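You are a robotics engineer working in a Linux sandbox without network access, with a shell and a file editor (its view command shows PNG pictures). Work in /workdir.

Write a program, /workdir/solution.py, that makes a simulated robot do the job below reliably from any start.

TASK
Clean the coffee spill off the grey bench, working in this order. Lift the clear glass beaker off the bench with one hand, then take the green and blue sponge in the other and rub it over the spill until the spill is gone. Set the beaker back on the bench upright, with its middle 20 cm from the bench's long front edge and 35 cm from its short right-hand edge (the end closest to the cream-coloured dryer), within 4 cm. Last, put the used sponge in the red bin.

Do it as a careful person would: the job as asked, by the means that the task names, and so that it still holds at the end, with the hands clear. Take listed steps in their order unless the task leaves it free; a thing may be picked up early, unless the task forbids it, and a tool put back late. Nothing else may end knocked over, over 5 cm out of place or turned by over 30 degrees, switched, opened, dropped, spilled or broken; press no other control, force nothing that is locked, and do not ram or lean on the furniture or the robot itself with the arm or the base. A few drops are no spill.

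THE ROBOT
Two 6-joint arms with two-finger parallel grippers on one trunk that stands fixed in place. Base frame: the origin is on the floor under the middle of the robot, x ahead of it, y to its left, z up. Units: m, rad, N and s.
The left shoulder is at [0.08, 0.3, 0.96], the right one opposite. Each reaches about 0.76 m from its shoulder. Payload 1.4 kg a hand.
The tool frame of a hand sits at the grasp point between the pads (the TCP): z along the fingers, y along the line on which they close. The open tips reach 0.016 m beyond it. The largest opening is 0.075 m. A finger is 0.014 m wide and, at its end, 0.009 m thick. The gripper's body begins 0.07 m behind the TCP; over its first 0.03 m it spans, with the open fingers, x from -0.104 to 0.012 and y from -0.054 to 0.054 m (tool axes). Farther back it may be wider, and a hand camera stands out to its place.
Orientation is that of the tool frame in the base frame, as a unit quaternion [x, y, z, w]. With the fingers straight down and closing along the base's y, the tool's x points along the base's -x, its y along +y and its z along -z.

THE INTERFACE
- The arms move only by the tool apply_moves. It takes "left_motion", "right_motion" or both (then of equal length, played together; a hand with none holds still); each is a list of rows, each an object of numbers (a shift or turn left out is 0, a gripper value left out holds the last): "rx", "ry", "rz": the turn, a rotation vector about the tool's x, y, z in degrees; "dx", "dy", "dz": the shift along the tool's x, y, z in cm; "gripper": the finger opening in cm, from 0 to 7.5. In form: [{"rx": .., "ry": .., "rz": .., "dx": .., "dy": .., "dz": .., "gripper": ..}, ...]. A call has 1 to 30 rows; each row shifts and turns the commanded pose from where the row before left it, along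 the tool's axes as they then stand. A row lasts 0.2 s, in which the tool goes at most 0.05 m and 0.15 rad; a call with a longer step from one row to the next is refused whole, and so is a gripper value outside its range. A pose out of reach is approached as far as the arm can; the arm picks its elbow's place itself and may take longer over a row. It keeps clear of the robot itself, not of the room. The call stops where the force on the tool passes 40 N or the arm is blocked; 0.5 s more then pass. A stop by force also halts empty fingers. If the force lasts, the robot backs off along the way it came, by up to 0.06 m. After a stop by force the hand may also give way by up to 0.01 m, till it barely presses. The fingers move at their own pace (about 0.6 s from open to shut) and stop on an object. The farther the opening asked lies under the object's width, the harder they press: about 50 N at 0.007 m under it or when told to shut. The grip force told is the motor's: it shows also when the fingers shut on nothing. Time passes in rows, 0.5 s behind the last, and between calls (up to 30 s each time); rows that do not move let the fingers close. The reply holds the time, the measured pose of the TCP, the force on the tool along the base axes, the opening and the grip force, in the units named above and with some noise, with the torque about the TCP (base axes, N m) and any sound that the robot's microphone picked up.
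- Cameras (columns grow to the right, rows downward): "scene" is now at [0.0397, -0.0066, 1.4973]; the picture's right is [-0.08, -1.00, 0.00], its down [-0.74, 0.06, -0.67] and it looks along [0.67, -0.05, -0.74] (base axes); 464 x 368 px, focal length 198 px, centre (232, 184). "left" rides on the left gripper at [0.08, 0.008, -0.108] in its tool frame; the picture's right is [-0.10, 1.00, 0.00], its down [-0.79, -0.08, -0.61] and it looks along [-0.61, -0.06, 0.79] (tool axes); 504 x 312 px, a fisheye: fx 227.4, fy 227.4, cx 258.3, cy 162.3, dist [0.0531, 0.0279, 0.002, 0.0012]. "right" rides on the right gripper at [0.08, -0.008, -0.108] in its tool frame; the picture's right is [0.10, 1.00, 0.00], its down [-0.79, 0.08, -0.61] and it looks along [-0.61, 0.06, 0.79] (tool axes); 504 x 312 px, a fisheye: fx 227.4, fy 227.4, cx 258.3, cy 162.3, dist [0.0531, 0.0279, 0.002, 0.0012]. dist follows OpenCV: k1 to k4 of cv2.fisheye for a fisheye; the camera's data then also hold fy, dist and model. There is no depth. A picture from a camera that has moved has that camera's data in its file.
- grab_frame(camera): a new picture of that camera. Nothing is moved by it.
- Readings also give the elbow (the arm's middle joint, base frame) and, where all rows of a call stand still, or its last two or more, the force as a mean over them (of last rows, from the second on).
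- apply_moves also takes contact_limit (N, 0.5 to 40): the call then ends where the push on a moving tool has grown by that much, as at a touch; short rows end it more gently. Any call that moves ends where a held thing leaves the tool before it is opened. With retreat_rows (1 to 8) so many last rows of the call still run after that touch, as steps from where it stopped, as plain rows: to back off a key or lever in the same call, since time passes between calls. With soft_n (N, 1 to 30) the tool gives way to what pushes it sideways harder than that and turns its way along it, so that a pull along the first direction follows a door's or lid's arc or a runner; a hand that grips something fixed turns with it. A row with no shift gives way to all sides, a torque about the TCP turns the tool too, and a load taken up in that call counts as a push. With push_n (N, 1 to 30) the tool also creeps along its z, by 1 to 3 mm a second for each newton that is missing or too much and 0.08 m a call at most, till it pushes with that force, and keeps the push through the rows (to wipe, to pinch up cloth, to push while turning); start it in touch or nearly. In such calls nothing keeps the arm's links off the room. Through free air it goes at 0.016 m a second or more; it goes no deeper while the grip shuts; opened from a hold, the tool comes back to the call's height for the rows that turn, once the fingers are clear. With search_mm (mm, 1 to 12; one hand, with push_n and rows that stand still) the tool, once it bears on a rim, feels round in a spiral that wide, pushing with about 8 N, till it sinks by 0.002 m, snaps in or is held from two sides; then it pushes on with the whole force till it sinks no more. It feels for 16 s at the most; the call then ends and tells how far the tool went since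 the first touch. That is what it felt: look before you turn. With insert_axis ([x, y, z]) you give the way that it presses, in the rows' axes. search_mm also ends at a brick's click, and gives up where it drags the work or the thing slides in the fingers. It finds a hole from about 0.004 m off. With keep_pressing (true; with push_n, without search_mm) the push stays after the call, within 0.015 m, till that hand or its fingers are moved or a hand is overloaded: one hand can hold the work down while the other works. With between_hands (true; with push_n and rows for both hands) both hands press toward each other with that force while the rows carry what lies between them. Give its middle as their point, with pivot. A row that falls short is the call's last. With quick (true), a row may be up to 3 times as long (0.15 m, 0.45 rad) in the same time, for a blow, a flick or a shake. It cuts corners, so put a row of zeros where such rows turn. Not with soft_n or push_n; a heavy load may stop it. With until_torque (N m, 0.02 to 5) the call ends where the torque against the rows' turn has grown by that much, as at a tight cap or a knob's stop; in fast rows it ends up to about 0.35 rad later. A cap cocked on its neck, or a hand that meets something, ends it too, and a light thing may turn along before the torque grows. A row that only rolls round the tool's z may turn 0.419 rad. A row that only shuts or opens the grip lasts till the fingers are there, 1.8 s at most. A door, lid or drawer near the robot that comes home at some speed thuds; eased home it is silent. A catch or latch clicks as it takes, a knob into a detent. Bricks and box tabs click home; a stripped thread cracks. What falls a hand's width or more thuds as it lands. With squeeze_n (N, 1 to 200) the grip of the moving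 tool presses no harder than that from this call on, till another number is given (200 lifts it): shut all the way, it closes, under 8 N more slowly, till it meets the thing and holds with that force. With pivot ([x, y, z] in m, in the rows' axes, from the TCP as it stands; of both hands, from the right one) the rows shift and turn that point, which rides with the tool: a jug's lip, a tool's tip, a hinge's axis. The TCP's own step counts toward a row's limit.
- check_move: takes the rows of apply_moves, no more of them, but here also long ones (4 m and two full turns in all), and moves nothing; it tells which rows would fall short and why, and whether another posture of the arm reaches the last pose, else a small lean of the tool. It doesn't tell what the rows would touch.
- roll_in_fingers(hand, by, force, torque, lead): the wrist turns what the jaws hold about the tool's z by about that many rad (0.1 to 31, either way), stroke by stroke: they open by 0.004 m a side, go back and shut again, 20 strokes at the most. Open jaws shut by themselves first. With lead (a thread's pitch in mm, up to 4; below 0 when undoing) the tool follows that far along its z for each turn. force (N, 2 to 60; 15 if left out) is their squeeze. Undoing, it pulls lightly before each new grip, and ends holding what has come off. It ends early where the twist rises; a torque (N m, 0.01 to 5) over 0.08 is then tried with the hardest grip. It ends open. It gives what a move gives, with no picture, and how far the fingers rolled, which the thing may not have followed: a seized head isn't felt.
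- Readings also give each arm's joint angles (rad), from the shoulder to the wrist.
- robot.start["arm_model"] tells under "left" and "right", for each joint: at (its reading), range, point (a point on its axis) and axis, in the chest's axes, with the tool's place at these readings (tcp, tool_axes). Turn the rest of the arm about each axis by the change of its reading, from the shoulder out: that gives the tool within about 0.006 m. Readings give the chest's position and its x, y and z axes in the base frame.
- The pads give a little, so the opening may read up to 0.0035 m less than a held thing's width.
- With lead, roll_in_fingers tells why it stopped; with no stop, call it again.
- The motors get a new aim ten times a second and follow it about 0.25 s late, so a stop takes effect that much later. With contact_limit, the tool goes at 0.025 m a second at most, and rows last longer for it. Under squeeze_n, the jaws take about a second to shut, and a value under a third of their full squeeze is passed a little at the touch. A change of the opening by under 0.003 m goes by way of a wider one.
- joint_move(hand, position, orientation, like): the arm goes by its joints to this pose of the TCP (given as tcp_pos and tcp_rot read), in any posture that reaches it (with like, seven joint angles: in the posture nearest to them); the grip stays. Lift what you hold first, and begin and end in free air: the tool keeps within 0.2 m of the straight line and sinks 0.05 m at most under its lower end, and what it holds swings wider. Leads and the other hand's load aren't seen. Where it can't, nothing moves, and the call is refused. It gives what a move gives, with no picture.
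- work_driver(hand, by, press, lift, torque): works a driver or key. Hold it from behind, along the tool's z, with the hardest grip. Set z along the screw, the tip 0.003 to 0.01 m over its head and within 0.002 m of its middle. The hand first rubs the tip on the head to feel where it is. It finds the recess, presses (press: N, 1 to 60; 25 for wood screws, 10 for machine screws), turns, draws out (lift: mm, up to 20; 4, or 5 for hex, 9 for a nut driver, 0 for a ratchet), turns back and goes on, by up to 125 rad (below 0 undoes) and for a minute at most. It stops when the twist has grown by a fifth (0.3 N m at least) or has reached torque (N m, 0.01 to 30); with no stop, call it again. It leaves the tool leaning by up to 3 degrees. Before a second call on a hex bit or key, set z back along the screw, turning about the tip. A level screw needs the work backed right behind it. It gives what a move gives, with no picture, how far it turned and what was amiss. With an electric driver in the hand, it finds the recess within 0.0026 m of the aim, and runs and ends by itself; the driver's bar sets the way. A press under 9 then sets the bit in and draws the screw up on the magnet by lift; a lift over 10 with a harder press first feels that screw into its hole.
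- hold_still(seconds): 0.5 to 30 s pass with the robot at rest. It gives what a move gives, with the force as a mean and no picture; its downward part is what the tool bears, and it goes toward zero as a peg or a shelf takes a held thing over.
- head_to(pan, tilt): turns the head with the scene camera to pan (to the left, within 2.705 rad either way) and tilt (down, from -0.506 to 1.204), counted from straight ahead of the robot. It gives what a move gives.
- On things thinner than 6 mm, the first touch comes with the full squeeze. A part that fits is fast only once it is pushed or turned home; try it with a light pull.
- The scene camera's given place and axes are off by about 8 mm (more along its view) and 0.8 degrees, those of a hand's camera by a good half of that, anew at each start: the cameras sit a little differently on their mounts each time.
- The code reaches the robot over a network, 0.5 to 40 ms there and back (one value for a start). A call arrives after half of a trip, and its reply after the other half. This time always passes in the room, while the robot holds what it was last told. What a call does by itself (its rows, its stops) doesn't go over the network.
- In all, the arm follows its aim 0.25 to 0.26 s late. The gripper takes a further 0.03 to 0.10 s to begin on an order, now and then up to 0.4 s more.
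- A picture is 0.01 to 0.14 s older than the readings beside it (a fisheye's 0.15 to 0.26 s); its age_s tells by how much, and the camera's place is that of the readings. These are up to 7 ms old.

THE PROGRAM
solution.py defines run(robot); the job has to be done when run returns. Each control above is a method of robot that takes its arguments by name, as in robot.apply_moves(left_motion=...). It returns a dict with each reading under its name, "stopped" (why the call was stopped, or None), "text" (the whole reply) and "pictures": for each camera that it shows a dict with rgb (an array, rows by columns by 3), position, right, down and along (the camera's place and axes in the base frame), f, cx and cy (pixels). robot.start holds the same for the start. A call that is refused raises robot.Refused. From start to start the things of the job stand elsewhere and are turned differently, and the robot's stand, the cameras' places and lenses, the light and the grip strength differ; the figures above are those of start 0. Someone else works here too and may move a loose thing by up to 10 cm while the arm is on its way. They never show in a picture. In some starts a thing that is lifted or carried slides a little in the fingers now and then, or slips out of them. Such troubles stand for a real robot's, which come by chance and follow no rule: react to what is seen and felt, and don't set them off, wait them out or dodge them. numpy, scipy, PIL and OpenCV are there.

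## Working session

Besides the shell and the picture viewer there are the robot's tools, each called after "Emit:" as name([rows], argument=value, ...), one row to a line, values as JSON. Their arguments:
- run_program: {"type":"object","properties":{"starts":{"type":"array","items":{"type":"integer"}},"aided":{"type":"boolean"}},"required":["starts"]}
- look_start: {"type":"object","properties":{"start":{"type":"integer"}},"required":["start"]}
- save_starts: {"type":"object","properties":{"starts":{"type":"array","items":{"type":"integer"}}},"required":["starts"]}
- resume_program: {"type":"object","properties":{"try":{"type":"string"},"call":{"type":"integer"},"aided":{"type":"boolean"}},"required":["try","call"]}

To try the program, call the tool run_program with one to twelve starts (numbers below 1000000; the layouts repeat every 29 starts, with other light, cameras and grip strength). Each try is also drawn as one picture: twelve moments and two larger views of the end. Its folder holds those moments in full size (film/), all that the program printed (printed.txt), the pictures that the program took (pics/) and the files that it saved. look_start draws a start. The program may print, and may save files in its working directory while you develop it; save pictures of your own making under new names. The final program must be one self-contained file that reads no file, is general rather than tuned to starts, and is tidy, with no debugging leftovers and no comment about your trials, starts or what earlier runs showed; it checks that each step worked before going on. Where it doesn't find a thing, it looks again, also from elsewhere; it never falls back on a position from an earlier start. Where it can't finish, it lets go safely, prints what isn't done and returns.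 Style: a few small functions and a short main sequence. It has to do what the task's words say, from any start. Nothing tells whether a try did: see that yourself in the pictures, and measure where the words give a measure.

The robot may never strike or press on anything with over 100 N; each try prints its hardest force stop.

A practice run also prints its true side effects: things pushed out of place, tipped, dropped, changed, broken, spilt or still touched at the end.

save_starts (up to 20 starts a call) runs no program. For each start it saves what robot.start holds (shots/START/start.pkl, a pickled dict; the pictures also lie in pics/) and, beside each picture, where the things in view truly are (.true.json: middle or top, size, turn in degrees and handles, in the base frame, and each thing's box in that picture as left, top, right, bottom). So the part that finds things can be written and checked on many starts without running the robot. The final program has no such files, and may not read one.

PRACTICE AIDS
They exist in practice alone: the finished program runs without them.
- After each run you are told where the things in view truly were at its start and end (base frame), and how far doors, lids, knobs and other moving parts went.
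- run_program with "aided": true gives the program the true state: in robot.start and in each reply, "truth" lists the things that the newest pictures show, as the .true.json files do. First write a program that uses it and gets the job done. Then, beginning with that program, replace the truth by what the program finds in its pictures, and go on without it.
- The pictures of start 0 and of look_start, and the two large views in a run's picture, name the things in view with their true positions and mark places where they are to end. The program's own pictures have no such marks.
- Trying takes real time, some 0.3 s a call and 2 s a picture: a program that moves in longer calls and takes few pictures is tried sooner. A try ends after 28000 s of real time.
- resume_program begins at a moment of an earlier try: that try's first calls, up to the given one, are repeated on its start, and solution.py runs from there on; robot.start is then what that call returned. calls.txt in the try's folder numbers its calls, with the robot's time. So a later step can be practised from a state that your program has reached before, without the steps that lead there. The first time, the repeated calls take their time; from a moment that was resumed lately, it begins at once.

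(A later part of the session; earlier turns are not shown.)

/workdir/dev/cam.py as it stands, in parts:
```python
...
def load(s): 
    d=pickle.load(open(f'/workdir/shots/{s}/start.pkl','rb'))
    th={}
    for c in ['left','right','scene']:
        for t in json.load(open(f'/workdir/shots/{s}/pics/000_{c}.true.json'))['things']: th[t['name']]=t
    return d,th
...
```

View /workdir/runs/022_start41/film.png

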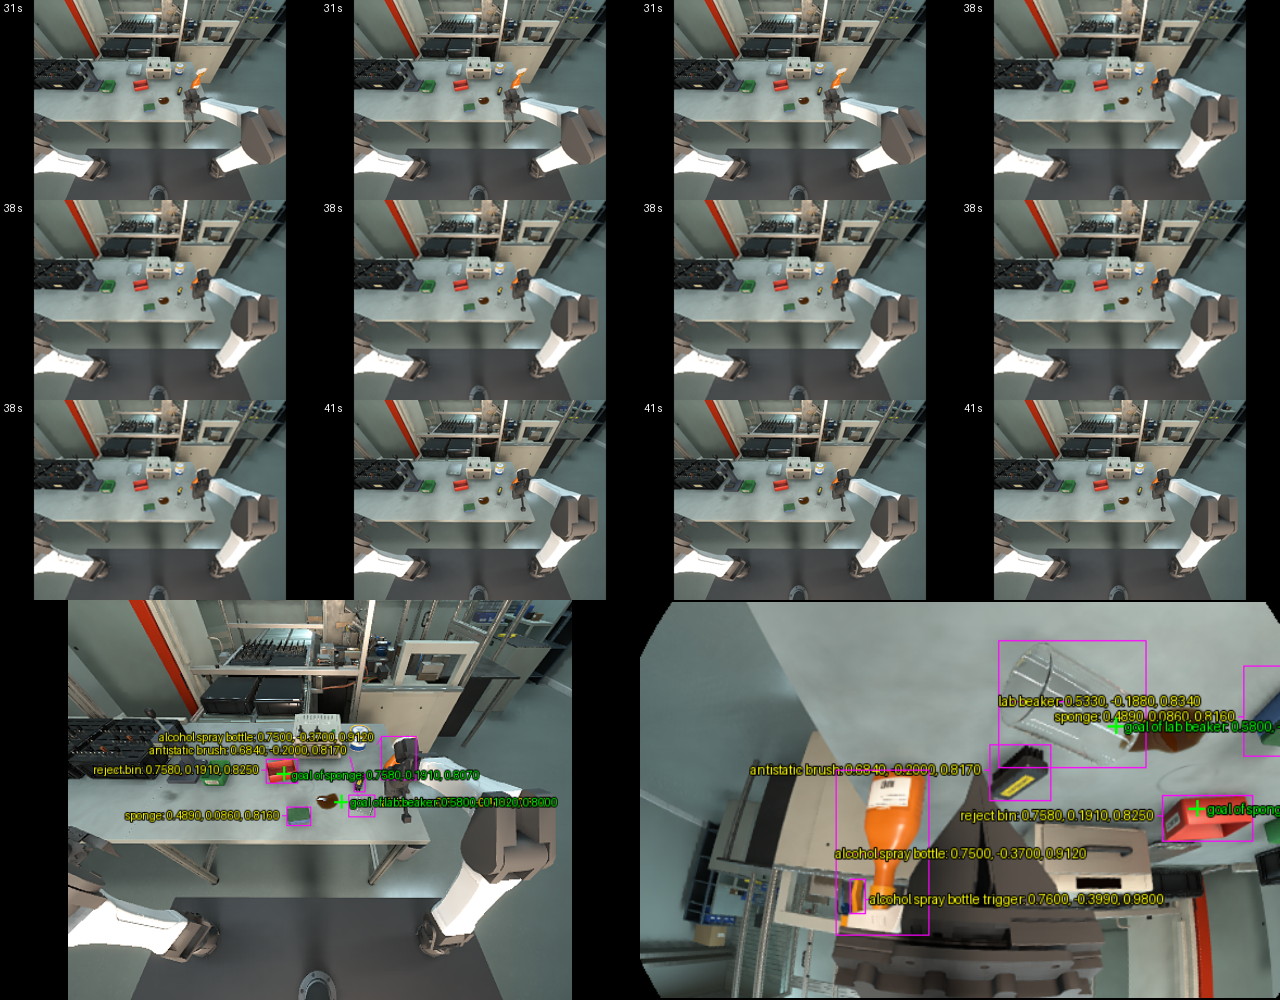

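```bash
cd /workdir && python3 dev/slip.py 1 0 8
```

```text
(no output)
```

Emit:
resume_program(try="019_start41", call=18, aided=true)

```text
start 41: the program ran to its end; ended at 41 s after 5 calls; force stops 0; side effects: beaker tipped; picture: runs/023_start41/film.png
truly, at the start (base frame, m): lab beaker middle [0.409, -0.236, 0.847], turned -175.0 degrees; sponge middle [0.489, 0.086, 0.816]; reject bin middle [0.758, 0.191, 0.825], turned 17.0 degrees; antistatic brush middle [0.684, -0.2, 0.817], turned -20.0 degrees; pass bin middle [0.74, 0.515, 0.825], turned -90.0 degrees; alcohol spray bottle middle [0.75, -0.37, 0.912], turned 110.0 degrees
truly, at the end (base frame, m): lab beaker middle [0.535, -0.195, 0.834], turned 164.0 degrees; sponge middle [0.489, 0.086, 0.816]; check bench top top [0.8, 0.775, 0.8], turned -90.0 degrees; reject bin middle [0.758, 0.191, 0.825], turned 17.0 degrees; antistatic brush middle [0.684, -0.2, 0.817], turned -20.0 degrees; alcohol spray bottle middle [0.75, -0.37, 0.912], turned 110.0 degrees; alcohol spray bottle trigger middle [0.76, -0.399, 0.98], turned to -0.0 degrees (shut 0.0, open 20.0)
truly, parts that move: alcohol spray bottle trigger turns from 0 (shut) to 20 (open) degrees: -0 at the start, -0 to -0 on the way, -0 at the end
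sq 34.8 [0.3902, -0.2021, 0.9368] 0.0089 24.4 None [([0.396, -0.235, 0.908], 177.0, 7)] []
0 38.0 [0.497, -0.2695, 0.9401] 0.0 38.4 stopped in row 12 (right hand): the held thing left the tool; the commanded pose is now the measured one [([0.528, -0.193, 0.834], 163.0, 89)] []
pic None None None None None [([0.527, -0.193, 0.834], 163.0, 89)] []
pic None None None None None [([0.535, -0.195, 0.834], 164.0, 89)] []
```

```bash
cd /workdir && python3 dev/slip.py 1 2.5 0
```

```text
(no output)
```

Emit:
resume_program(try="019_start41", call=18, aided=true)

```text
start 41: the program ran to its end; ended at 41 s after 5 calls; force stops 0; side effects: beaker is still touched; picture: runs/024_start41/film.png
truly, at the start (base frame, m): lab beaker middle [0.409, -0.236, 0.847], turned -175.0 degrees; sponge middle [0.489, 0.086, 0.816]; reject bin middle [0.758, 0.191, 0.825], turned 17.0 degrees; antistatic brush middle [0.684, -0.2, 0.817], turned -20.0 degrees; pass bin middle [0.74, 0.515, 0.825], turned -90.0 degrees; alcohol spray bottle middle [0.75, -0.37, 0.912], turned 110.0 degrees
truly, at the end (base frame, m): lab beaker middle [0.492, -0.297, 0.85], turned 165.0 degrees; sponge middle [0.489, 0.086, 0.816]; check bench top top [0.8, 0.775, 0.8], turned -90.0 degrees; reject bin middle [0.758, 0.191, 0.825], turned 17.0 degrees; antistatic brush middle [0.684, -0.2, 0.817], turned -20.0 degrees; alcohol spray bottle middle [0.75, -0.37, 0.912], turned 110.0 degrees; alcohol spray bottle trigger middle [0.76, -0.399, 0.98], turned to -0.0 degrees (shut 0.0, open 20.0)
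truly, parts that move: alcohol spray bottle trigger turns from 0 (shut) to 20 (open) degrees: -0 at the start, -0 to -0 on the way, -0 at the end
low 35.2 [0.3918, -0.2007, 0.9232] 0.0089 24.3 None [([0.398, -0.234, 0.895], 177.0, 7)] []
0 38.6 [0.4932, -0.2694, 0.9114] 0.0021 26.0 None [([0.492, -0.297, 0.85], 165.0, 4)] []
pic None None None None None [([0.492, -0.297, 0.85], 165.0, 4)] []
pic None None None None None [([0.492, -0.297, 0.85], 165.0, 4)] []
```

```bash
cd /workdir && python3 dev/slip.py 1 0 0 -1
```

```text
(no output)
```

Emit:
resume_program(try="019_start41", call=18, aided=true)

```text
start 41: the program ran to its end; ended at 40 s after 4 calls; force stops 0; side effects: beaker tipped; picture: runs/025_start41/film.png
truly, at the start (base frame, m): lab beaker middle [0.409, -0.236, 0.847], turned -175.0 degrees; sponge middle [0.489, 0.086, 0.816]; reject bin middle [0.758, 0.191, 0.825], turned 17.0 degrees; antistatic brush middle [0.684, -0.2, 0.817], turned -20.0 degrees; pass bin middle [0.74, 0.515, 0.825], turned -90.0 degrees; alcohol spray bottle middle [0.75, -0.37, 0.912], turned 110.0 degrees
truly, at the end (base frame, m): lab beaker middle [0.525, -0.041, 0.834], turned -177.0 degrees; sponge middle [0.489, 0.086, 0.816]; check bench top top [0.8, 0.775, 0.8], turned -90.0 degrees; reject bin middle [0.758, 0.191, 0.825], turned 17.0 degrees; antistatic brush middle [0.684, -0.2, 0.817], turned -20.0 degrees; alcohol spray bottle middle [0.75, -0.37, 0.912], turned 110.0 degrees; alcohol spray bottle trigger middle [0.76, -0.399, 0.98], turned to -0.0 degrees (shut 0.0, open 20.0)
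truly, parts that move: alcohol spray bottle trigger turns from 0 (shut) to 20 (open) degrees: -0 at the start, -0 to -0 on the way, -0 at the end
0 36.9 [0.498, -0.1343, 0.9458] 0.0 39.1 stopped in row 12 (right hand): the held thing left the tool; the commanded pose is now the measured one [([0.518, -0.042, 0.834], -177.0, 89)] []
pic None None None None None [([0.518, -0.042, 0.834], -177.0, 89)] []
pic None None None None None [([0.525, -0.042, 0.834], -176.0, 89)] []
```

```bash
cd /workdir && cat > dev/t29.py <<'E'
import sys,glob,pickle,re,numpy as np
from scipy.spatial.transform import Rotation as Ro
for pat in sys.argv[1:]:
 for r in sorted(glob.glob(f'/workdir/runs/{pat}*/log.pkl')):
    L=pickle.load(open(r,'rb'));o=r[14:-8]
    for h,name in(('right','lab beaker'),('left','sponge')):
        w=[round(l[h+'_gripper_width']*1000) for l in L if l['call']=='apply_moves' and l[h+'_grasp_force']>2]
        w=[x for i,x in enumerate(w) if i==0 or abs(x-w[i-1])>0]
        rel=[]
        for l in L:
            if l['call']=='grab_frame' and l[h+'_grasp_force']>2:
                for t in l.get('truth',[]):
                    if t['name']==name: rel.append(((np.array(t['centre'])-l[h+'_tcp_pos'])@Ro.from_quat(l[h+'_tcp_rot']).as_matrix()*1000).round().astype(int).tolist())
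        o+=f' | {h[0]} w {w[:1]+w[-1:]} {rel[:1]+rel[-1:]}'
    print(o)
E
python3 dev/t29.py 010 013 014 018 019
```

```text
010_start11 | r w [13, 12] [[14, -28, 36], [14, -28, 36]] | l w [46, 46] [[-19, -9, 12], [-25, -22, 3]]
010_start4 | r w [9, 9] [[11, -30, 37], [10, -32, 36]] | l w [46, 46] [[-18, 5, 44], [-17, 0, 44]]
010_start7 | r w [8, 8] [[14, -29, 34], [15, -30, 34]] | l w [46, 46] []
013_start1 | r w [9, 8] [[15, -29, 30], [16, -30, 30]] | l w [54, 48] [[-16, -9, 14], [-10, -1, 17]]
013_start11 | r w [14, 13] [[15, -28, 35], [14, -30, 36]] | l w [54, 50] [[-26, -10, 16], [-26, -9, 12]]
013_start16 | r w [9, 9] [[9, -30, 34], [9, -31, 33]] | l w [42, 36] [[-14, 5, 48], [-17, 2, 47]]
013_start17 | r w [14, 17] [[22, -29, 19], [23, -29, 19]] | l w [53, 45] [[4, 10, 30], [11, 2, 35]]
013_start19 | r w [14, 13] [[17, -32, 24], [16, -34, 23]] | l w [53, 50] [[-2, 9, 29], [-8, -3, 28]]
013_start7 | r w [8, 8] [[17, -28, 36], [17, -28, 35]] | l w [54, 50] [[-9, 0, 30], [-12, -5, 34]]
014_start1 | r w [0, 0] [] | l w [] []
014_start11 | r w [12, 12] [[16, -30, 38], [16, -30, 39]] | l w [50, 46] [[-25, -11, 16], [-25, -11, 16]]
014_start17 | r w [12, 10] [[20, -27, 20], [21, -28, 21]] | l w [53, 50] [[3, 10, 34], [-5, 18, 37]]
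014_start19 | r w [13, 13] [[17, -28, 36], [17, -30, 36]] | l w [53, 53] [[-5, 8, 28], [-9, -4, 28]]
014_start2 | r w [8, 5] [[14, -35, 37], [18, -35, 35]] | l w [53, 49] [[2, 5, 26], [-6, 0, 29]]
014_start7 | r w [8, 8] [[19, -28, 36], [19, -28, 36]] | l w [53, 50] [[-8, 0, 30], [-10, -4, 30]]
018_start1 | r w [9, 9] [[15, -29, 30], [15, -28, 30]] | l w [50, 46] [[-14, -8, 19], [-6, -2, 21]]
018_start11 | r w [14, 13] [[17, -28, 37], [17, -29, 38]] | l w [51, 45] [[-26, -12, 20], [-26, -15, 15]]
018_start16 | r w [9, 8] [[14, -30, 32], [16, -31, 32]] | l w [43, 39] [[-12, 6, 50], [-13, 0, 49]]
018_start25 | r w [11, 9] [[15, -31, 12], [18, -30, 13]] | l w [51, 48] [[-9, -1, 23], [-9, 0, 24]]
018_start4 | r w [9, 8] [[13, -35, 31], [11, -36, 30]] | l w [40, 36] [[-17, 6, 49], [-17, 1, 49]]
019_start37 | r w [12, 8] [[22, -32, 39], [22, -33, 39]] | l w [53, 50] [[-7, 2, 23], [-8, 1, 19]]
019_start38 | r w [8, 7] [[8, -37, 32], [9, -38, 32]] | l w [50, 50] [[-12, -2, 21], [-11, 0, 22]]
019_start40 | r w [11, 9] [[24, -28, 37], [27, -29, 37]] | l w [46, 43] [[-30, -11, 27], [-31, -14, 18]]
019_start41 | r w [9, 0] [] | l w [] []
019_start46 | r w [13, 12] [[8, -28, 24], [8, -27, 24]] | l w [53, 44] [[4, 10, 32], [-2, 16, 38]]
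019_start48 | r w [11, 9] [[25, -30, 37], [26, -31, 36]] | l w [51, 48] [[-4, 8, 37], [-9, -4, 37]]
019_start52 | r w [9, 8] [[3, -33, 30], [3, -33, 29]] | l w [53, 50] [[7, 9, 30], [-3, -2, 27]]
019_start53 | r w [10, 11] [[17, -38, 32], [15, -40, 31]] | l w [53, 53] [[0, 10, 32], [-3, -1, 31]]
019_start54 | r w [10, 9] [[16, -31, 18], [17, -30, 17]] | l w [53, 53] [[-8, -1, 15], [-8, -1, 16]]
019_start55 | r w [10, 8] [[11, -39, 34], [9, -40, 33]] | l w [54, 50] [[-6, 1, 20], [-7, 2, 17]]
019_start56 | r w [8, 8] [[7, -37, 33], [7, -37, 33]] | l w [53, 50] [[0, 7, 26], [-2, 1, 26]]
019_start57 | r w [5, 4] [[19, -31, 48], [19, -30, 48]] | l w [54, 52] [[-6, 2, 23], [-6, 0, 24]]
```

```bash
cd /workdir && python3 dev/slip.py 1 1.4 0
```

```text
(no output)
```

Emit:
resume_program(try="019_start41", call=18, aided=true)

```text
start 41: the program ran to its end; ended at 41 s after 5 calls; force stops 0; side effects: none; picture: runs/026_start41/film.png
truly, at the start (base frame, m): lab beaker middle [0.409, -0.236, 0.847], turned -175.0 degrees; sponge middle [0.489, 0.086, 0.816]; reject bin middle [0.758, 0.191, 0.825], turned 17.0 degrees; antistatic brush middle [0.684, -0.2, 0.817], turned -20.0 degrees; pass bin middle [0.74, 0.515, 0.825], turned -90.0 degrees; alcohol spray bottle middle [0.75, -0.37, 0.912], turned 110.0 degrees
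truly, at the end (base frame, m): lab beaker middle [0.491, -0.258, 0.847], turned 151.0 degrees; sponge middle [0.489, 0.086, 0.816]; check bench top top [0.8, 0.775, 0.8], turned -90.0 degrees; reject bin middle [0.758, 0.191, 0.825], turned 17.0 degrees; antistatic brush middle [0.684, -0.2, 0.817], turned -20.0 degrees; alcohol spray bottle middle [0.75, -0.37, 0.912], turned 110.0 degrees; alcohol spray bottle trigger middle [0.76, -0.399, 0.98], turned to -0.0 degrees (shut 0.0, open 20.0)
truly, parts that move: alcohol spray bottle trigger turns from 0 (shut) to 20 (open) degrees: -0 at the start, -0 to -0 on the way, -0 at the end
low 35.1 [0.3917, -0.2014, 0.9308] 0.0089 24.3 None [([0.398, -0.234, 0.903], 177.0, 7)] []
0 38.5 [0.4963, -0.2691, 0.9258] 0.0 38.4 stopped in row 12 (right hand): the held thing left the tool; the commanded pose is now the measured one [([0.491, -0.258, 0.847], 151.0, 0)] []
pic None None None None None [([0.491, -0.258, 0.847], 151.0, 0)] []
pic None None None None None [([0.491, -0.258, 0.847], 151.0, 0)] []
```

```bash
cd /workdir && python3 dev/slip.py 1 4 0
```

```text
(no output)
```

Emit:
resume_program(try="019_start41", call=18, aided=true)

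```text
start 41: the program ran to its end; ended at 41 s after 5 calls; force stops 0; side effects: beaker is still touched; picture: runs/027_start41/film.png
truly, at the start (base frame, m): lab beaker middle [0.409, -0.236, 0.847], turned -175.0 degrees; sponge middle [0.489, 0.086, 0.816]; reject bin middle [0.758, 0.191, 0.825], turned 17.0 degrees; antistatic brush middle [0.684, -0.2, 0.817], turned -20.0 degrees; pass bin middle [0.74, 0.515, 0.825], turned -90.0 degrees; alcohol spray bottle middle [0.75, -0.37, 0.912], turned 110.0 degrees
truly, at the end (base frame, m): lab beaker middle [0.501, -0.299, 0.848], turned 169.0 degrees; sponge middle [0.489, 0.086, 0.816]; check bench top top [0.8, 0.775, 0.8], turned -90.0 degrees; reject bin middle [0.758, 0.191, 0.825], turned 17.0 degrees; antistatic brush middle [0.684, -0.2, 0.817], turned -20.0 degrees; alcohol spray bottle middle [0.75, -0.37, 0.912], turned 110.0 degrees; alcohol spray bottle trigger middle [0.76, -0.399, 0.98], turned to -0.0 degrees (shut 0.0, open 20.0)
truly, parts that move: alcohol spray bottle trigger turns from 0 (shut) to 20 (open) degrees: -0 at the start, -0 to -0 on the way, -0 at the end
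low 35.1 [0.3914, -0.2005, 0.9074] 0.0089 24.3 None [([0.398, -0.234, 0.879], 177.0, 7)] []
0 38.6 [0.4959, -0.2684, 0.9005] 0.0036 25.0 None [([0.501, -0.299, 0.848], 169.0, 0)] []
pic None None None None None [([0.501, -0.299, 0.848], 169.0, 0)] []
pic None None None None None [([0.501, -0.299, 0.848], 169.0, 0)] []
```

```bash
cd /workdir && grep -n -B14 "does not show" runs/019_start56/printed.txt | cut -c1-170 | head -30; grep -n -A6 "does not show" runs/019_start56/printed.txt >/dev/null; echo; grep -n -B16 -A2 "stands off" runs/019_start53/printed.txt | cut -c1-170; grep -n -B12 "does not show" runs/019_start53/printed.txt | cut -c1-170
```

```text
10-       find_spill 492 [0.4313 0.0105] [0.0858 0.1006]
11-       find_bin [  0.5963   0.3067   0.8    -21.1097]
12-       find_bottle [ 0.6234 -0.3156  0.8     0.    ]
13-  7 survey>search>views grab_frame {'camera': 'scene'}
14-       find_mark [ 0.4253 -0.0655  0.8   ]
15-  8 lift_beaker>search>views grab_frame {'camera': 'scene'}
16-       find_beaker [ 0.304 -0.056  0.8    0.   ]
17-       plan_pinch [ 0.2774 -0.0337  0.879 ] az 35 tilt 25.0 roll -0 slack 0.159
18-  9 t 21.4 lift_beaker>close_in>go r n30 tcp [ 0.2775 -0.1158  0.9479] err [-10. -49.  -0.] w 0.0751 g 0.1 F [-2.4, -2.9, -1.5] 
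19- 10 t 23.3 lift_beaker>close_in>go r n7 tcp [ 0.286  -0.0689  0.9465] err [-2. -2. -2.] w 0.0751 g 0.0 F [-0.8, -0.3, -0.9] 
20- 12 lift_beaker>close_in>look grab_frame {'camera': 'right'}
21-        TRUE lab beaker [0.373, -0.103, 0.847] 34.0 0
22-       find_lean [-3.4 -2.   4.9]
23-       find_beaker None
24:wipe: the right hand's camera does not show what it went for

95-        TRUE lab beaker [0.438, -0.174, 0.903] 81.0 5 ('held', array([ 15., -36., -35.]), 'read-true', array([3., 6., 5.]))
96-        TRUE sponge [0.511, 0.12, 0.884] None None ('held', array([ 25.,  -1., -23.]), 'read-true', array([-9., -7., 19.]))
97-       find_lean [3.5 3.8 0.9]
98-       find_stains 0  
99- 69 t139.0 clear_left_hand>carry>go l n26 tcp [0.4397 0.4524 0.9198] err [ 0. -3.  0.] w 0.0533 g 3.9 F [-5.1, -4.0, -0.7] 
100- 70 t142.9 set_beaker>carry>go r n17 tcp [0.4829 0.0602 0.9441] err [-2. -3. -1.] w 0.0098 g 21.4 F [-7.9, -8.3, -4.6] 
101- 71 t144.9 set_beaker>put_down>go r n7 tcp [0.4865 0.0648 0.9076] err [-2. -2.  3.] w 0.0096 g 21.0 F [-0.3, 0.3, 0.2] 
102- 72 t146.2 set_beaker>put_down>go r n4 tcp [0.4883 0.0662 0.9036] err [-2. -3. -1.] w 0.0096 g 21.4 F [-6.7, -5.6, -2.3] 
103- 73 t148.7 set_beaker>put_down>go r n10 tcp [0.4915 0.0696 0.8879] err [ 1.  0. 15.] w 0.0096 g 21.4 F [5.3, 5.2, 6.7] 
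104- 74 t150.0 put_down>release>set_jaws r n3 tcp [0.4909 0.0689 0.8823] err [ 1. -0.  9.] w 0.0398 g 0.2 F [0.2, -0.4, 2.8] 
105- 75 t152.7 set_beaker>put_down>go r n11 tcp [0.4784 0.0573 0.9525] err [  1.  -1. -10.] w 0.0398 g 0.1 F [-0.4, -0.3, -1.9] 
106- 76 t159.0 set_beaker>park>go r n29 tcp [ 0.2019 -0.5767  0.9798] err [ 2.  3. -0.] w 0.0747 g 0.1 F [-1.1, 3.8, -2.3] 
107- 77 set_beaker>search>views grab_frame {'camera': 'scene'}
108-        TRUE lab beaker [0.517, 0.034, 0.847] 105.0 0
109-        TRUE sponge [0.46, 0.452, 0.896] None None ('held', array([ 20.,  -1., -24.]), 'read-true', array([-5.,  6., 16.]))
110-       find_beaker [0.494 0.022 0.8   0.   ]
111:set_beaker: the beaker stands off its mark
112- 79 t162.3 persist>back_off>go l n4 tcp [0.4399 0.4529 0.9201] err [ 0. -2.  0.] w 0.0533 g 3.7 F [-1.3, -0.6, -0.7] 
113- 80 persist>back_off>renew_aim joint_move {'hand': 'left', 'position': [np.float64(0.439459228051173), np.float64(0.4551854429869831), np.float64(0.9199)], 'orientati
121-       find_beaker [0.494 0.024 0.8   0.   ]
122-       plan_pinch [0.4709 0.0499 0.879 ] az 27 tilt 30.0 roll -0 slack 0.040
123- 87 t177.5 lift_beaker>close_in>go r n30 tcp [ 0.4553 -0.0201  0.9501] err [-13. -31.   4.] w 0.0746 g 0.2 F [-7.5, -6.3, -3.7] 
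124- 88 t179.0 lift_beaker>close_in>go r n5 tcp [0.4707 0.009  0.9488] err [ 2. -2.  3.] w 0.0746 g 0.1 F [-5.8, -5.3, -2.4] 
125- 90 lift_beaker>close_in>look grab_frame {'camera': 'right'}
126-       find_lean [-3.4  0.6  1.1]
127-       find_beaker [0.51  0.039 0.81  0.   ]
128-       plan_pinch [0.4827 0.0603 0.889 ] az 37 tilt 35.0 roll 0 slack 0.048
129- 91 t182.6 lift_beaker>close_in>go r n7 tcp [0.4737 0.0506 0.9393] err [ 1. -3.  5.] w 0.0399 g 0.0 F [-6.8, -7.7, -1.6] 
130- 93 lift_beaker>close_in>look grab_frame {'camera': 'right'}
131-       find_lean [-2.9 -0.8  0. ]
132-       find_beaker None
133:set_beaker: the right hand's camera does not show what it went for
```

```bash
cd /workdir && sed -n 9,32p runs/019_start53/printed.txt | cut -c1-150; ls runs/019_start53/pics/*right.png runs/019_start56/pics/*right.png runs/019_start46/pics/*left.png | tr '\n' ' '
```

```text
        TRUE reject bin [0.616, 0.283, 0.825] -125.0 0
       find_spill 259 [0.501 0.094] [0.064  0.0919]
       find_bin [  0.5904   0.2616   0.8    145.0085]
       find_bottle [ 0.6979 -0.2     0.8     0.    ]
  7 survey>search>views grab_frame {'camera': 'scene'}
       find_mark [0.515 0.044 0.8  ]
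  8 lift_beaker>search>views grab_frame {'camera': 'scene'}
       find_beaker [ 0.382 -0.234  0.8    0.   ]
       plan_pinch [ 0.3721 -0.2008  0.879 ] az 2 tilt 32.5 roll 0 slack 0.150
  9 t 19.9 lift_beaker>close_in>go r n23 tcp [ 0.3458 -0.2371  0.9425] err [-4. -2. -2.] w 0.0752 g 0.0 F [-2.5, -1.2, -1.5] 
 11 lift_beaker>close_in>look grab_frame {'camera': 'right'}
        TRUE lab beaker [0.477, -0.249, 0.847] 80.0 0
       find_lean [-2.   1.4  0.9]
       find_beaker [ 0.472 -0.245  0.806  0.   ]
       plan_pinch [ 0.4587 -0.213   0.885 ] az 8 tilt 30.0 roll 0 slack 0.161
 12 t 23.9 lift_beaker>close_in>go r n8 tcp [ 0.4429 -0.2479  0.9526] err [-1.  1.  0.] w 0.0752 g 0.1 F [-5.8, 1.6, -2.0] 
 14 lift_beaker>close_in>look grab_frame {'camera': 'right'}
       find_lean [-1.6  1.6  1.1]
       find_beaker [ 0.474 -0.247  0.808  0.   ]
       plan_pinch [ 0.4608 -0.2149  0.887 ] az 7 tilt 30.0 roll 0 slack 0.158
 15 t 27.6 lift_beaker>close_in>go r n6 tcp [ 0.4472 -0.218   0.935 ] err [-2. -2.  3.] w 0.0403 g 0.2 F [-2.9, -1.8, 0.3] 
 17 lift_beaker>close_in>look grab_frame {'camera': 'right'}
       find_lean [-1.7  1.8  0.6]
       find_beaker [ 0.473 -0.244  0.808  0.   ]
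runs/019_start46/pics/000_left.png runs/019_start46/pics/032_left.png runs/019_start46/pics/036_left.png runs/019_start46/pics/044_left.png runs/019_start46/pics/066_left.png runs/019_start46/pics/086_left.png runs/019_start46/pics/102_left.png runs/019_start46/pics/115_left.png runs/019_start46/pics/128_left.png runs/019_start46/pics/140_left.png runs/019_start46/pics/152_left.png runs/019_start53/pics/000_right.png runs/019_start53/pics/014_right.png runs/019_start53/pics/017_right.png runs/019_start53/pics/021_right.png runs/019_start53/pics/115_right.png runs/019_start53/pics/118_right.png runs/019_start53/pics/132_right.png runs/019_start53/pics/136_right.png runs/019_start56/pics/000_right.png runs/019_start56/pics/015_right.png runs/019_start56/pics/029_right.png runs/019_start56/pics/032_right.png 
```

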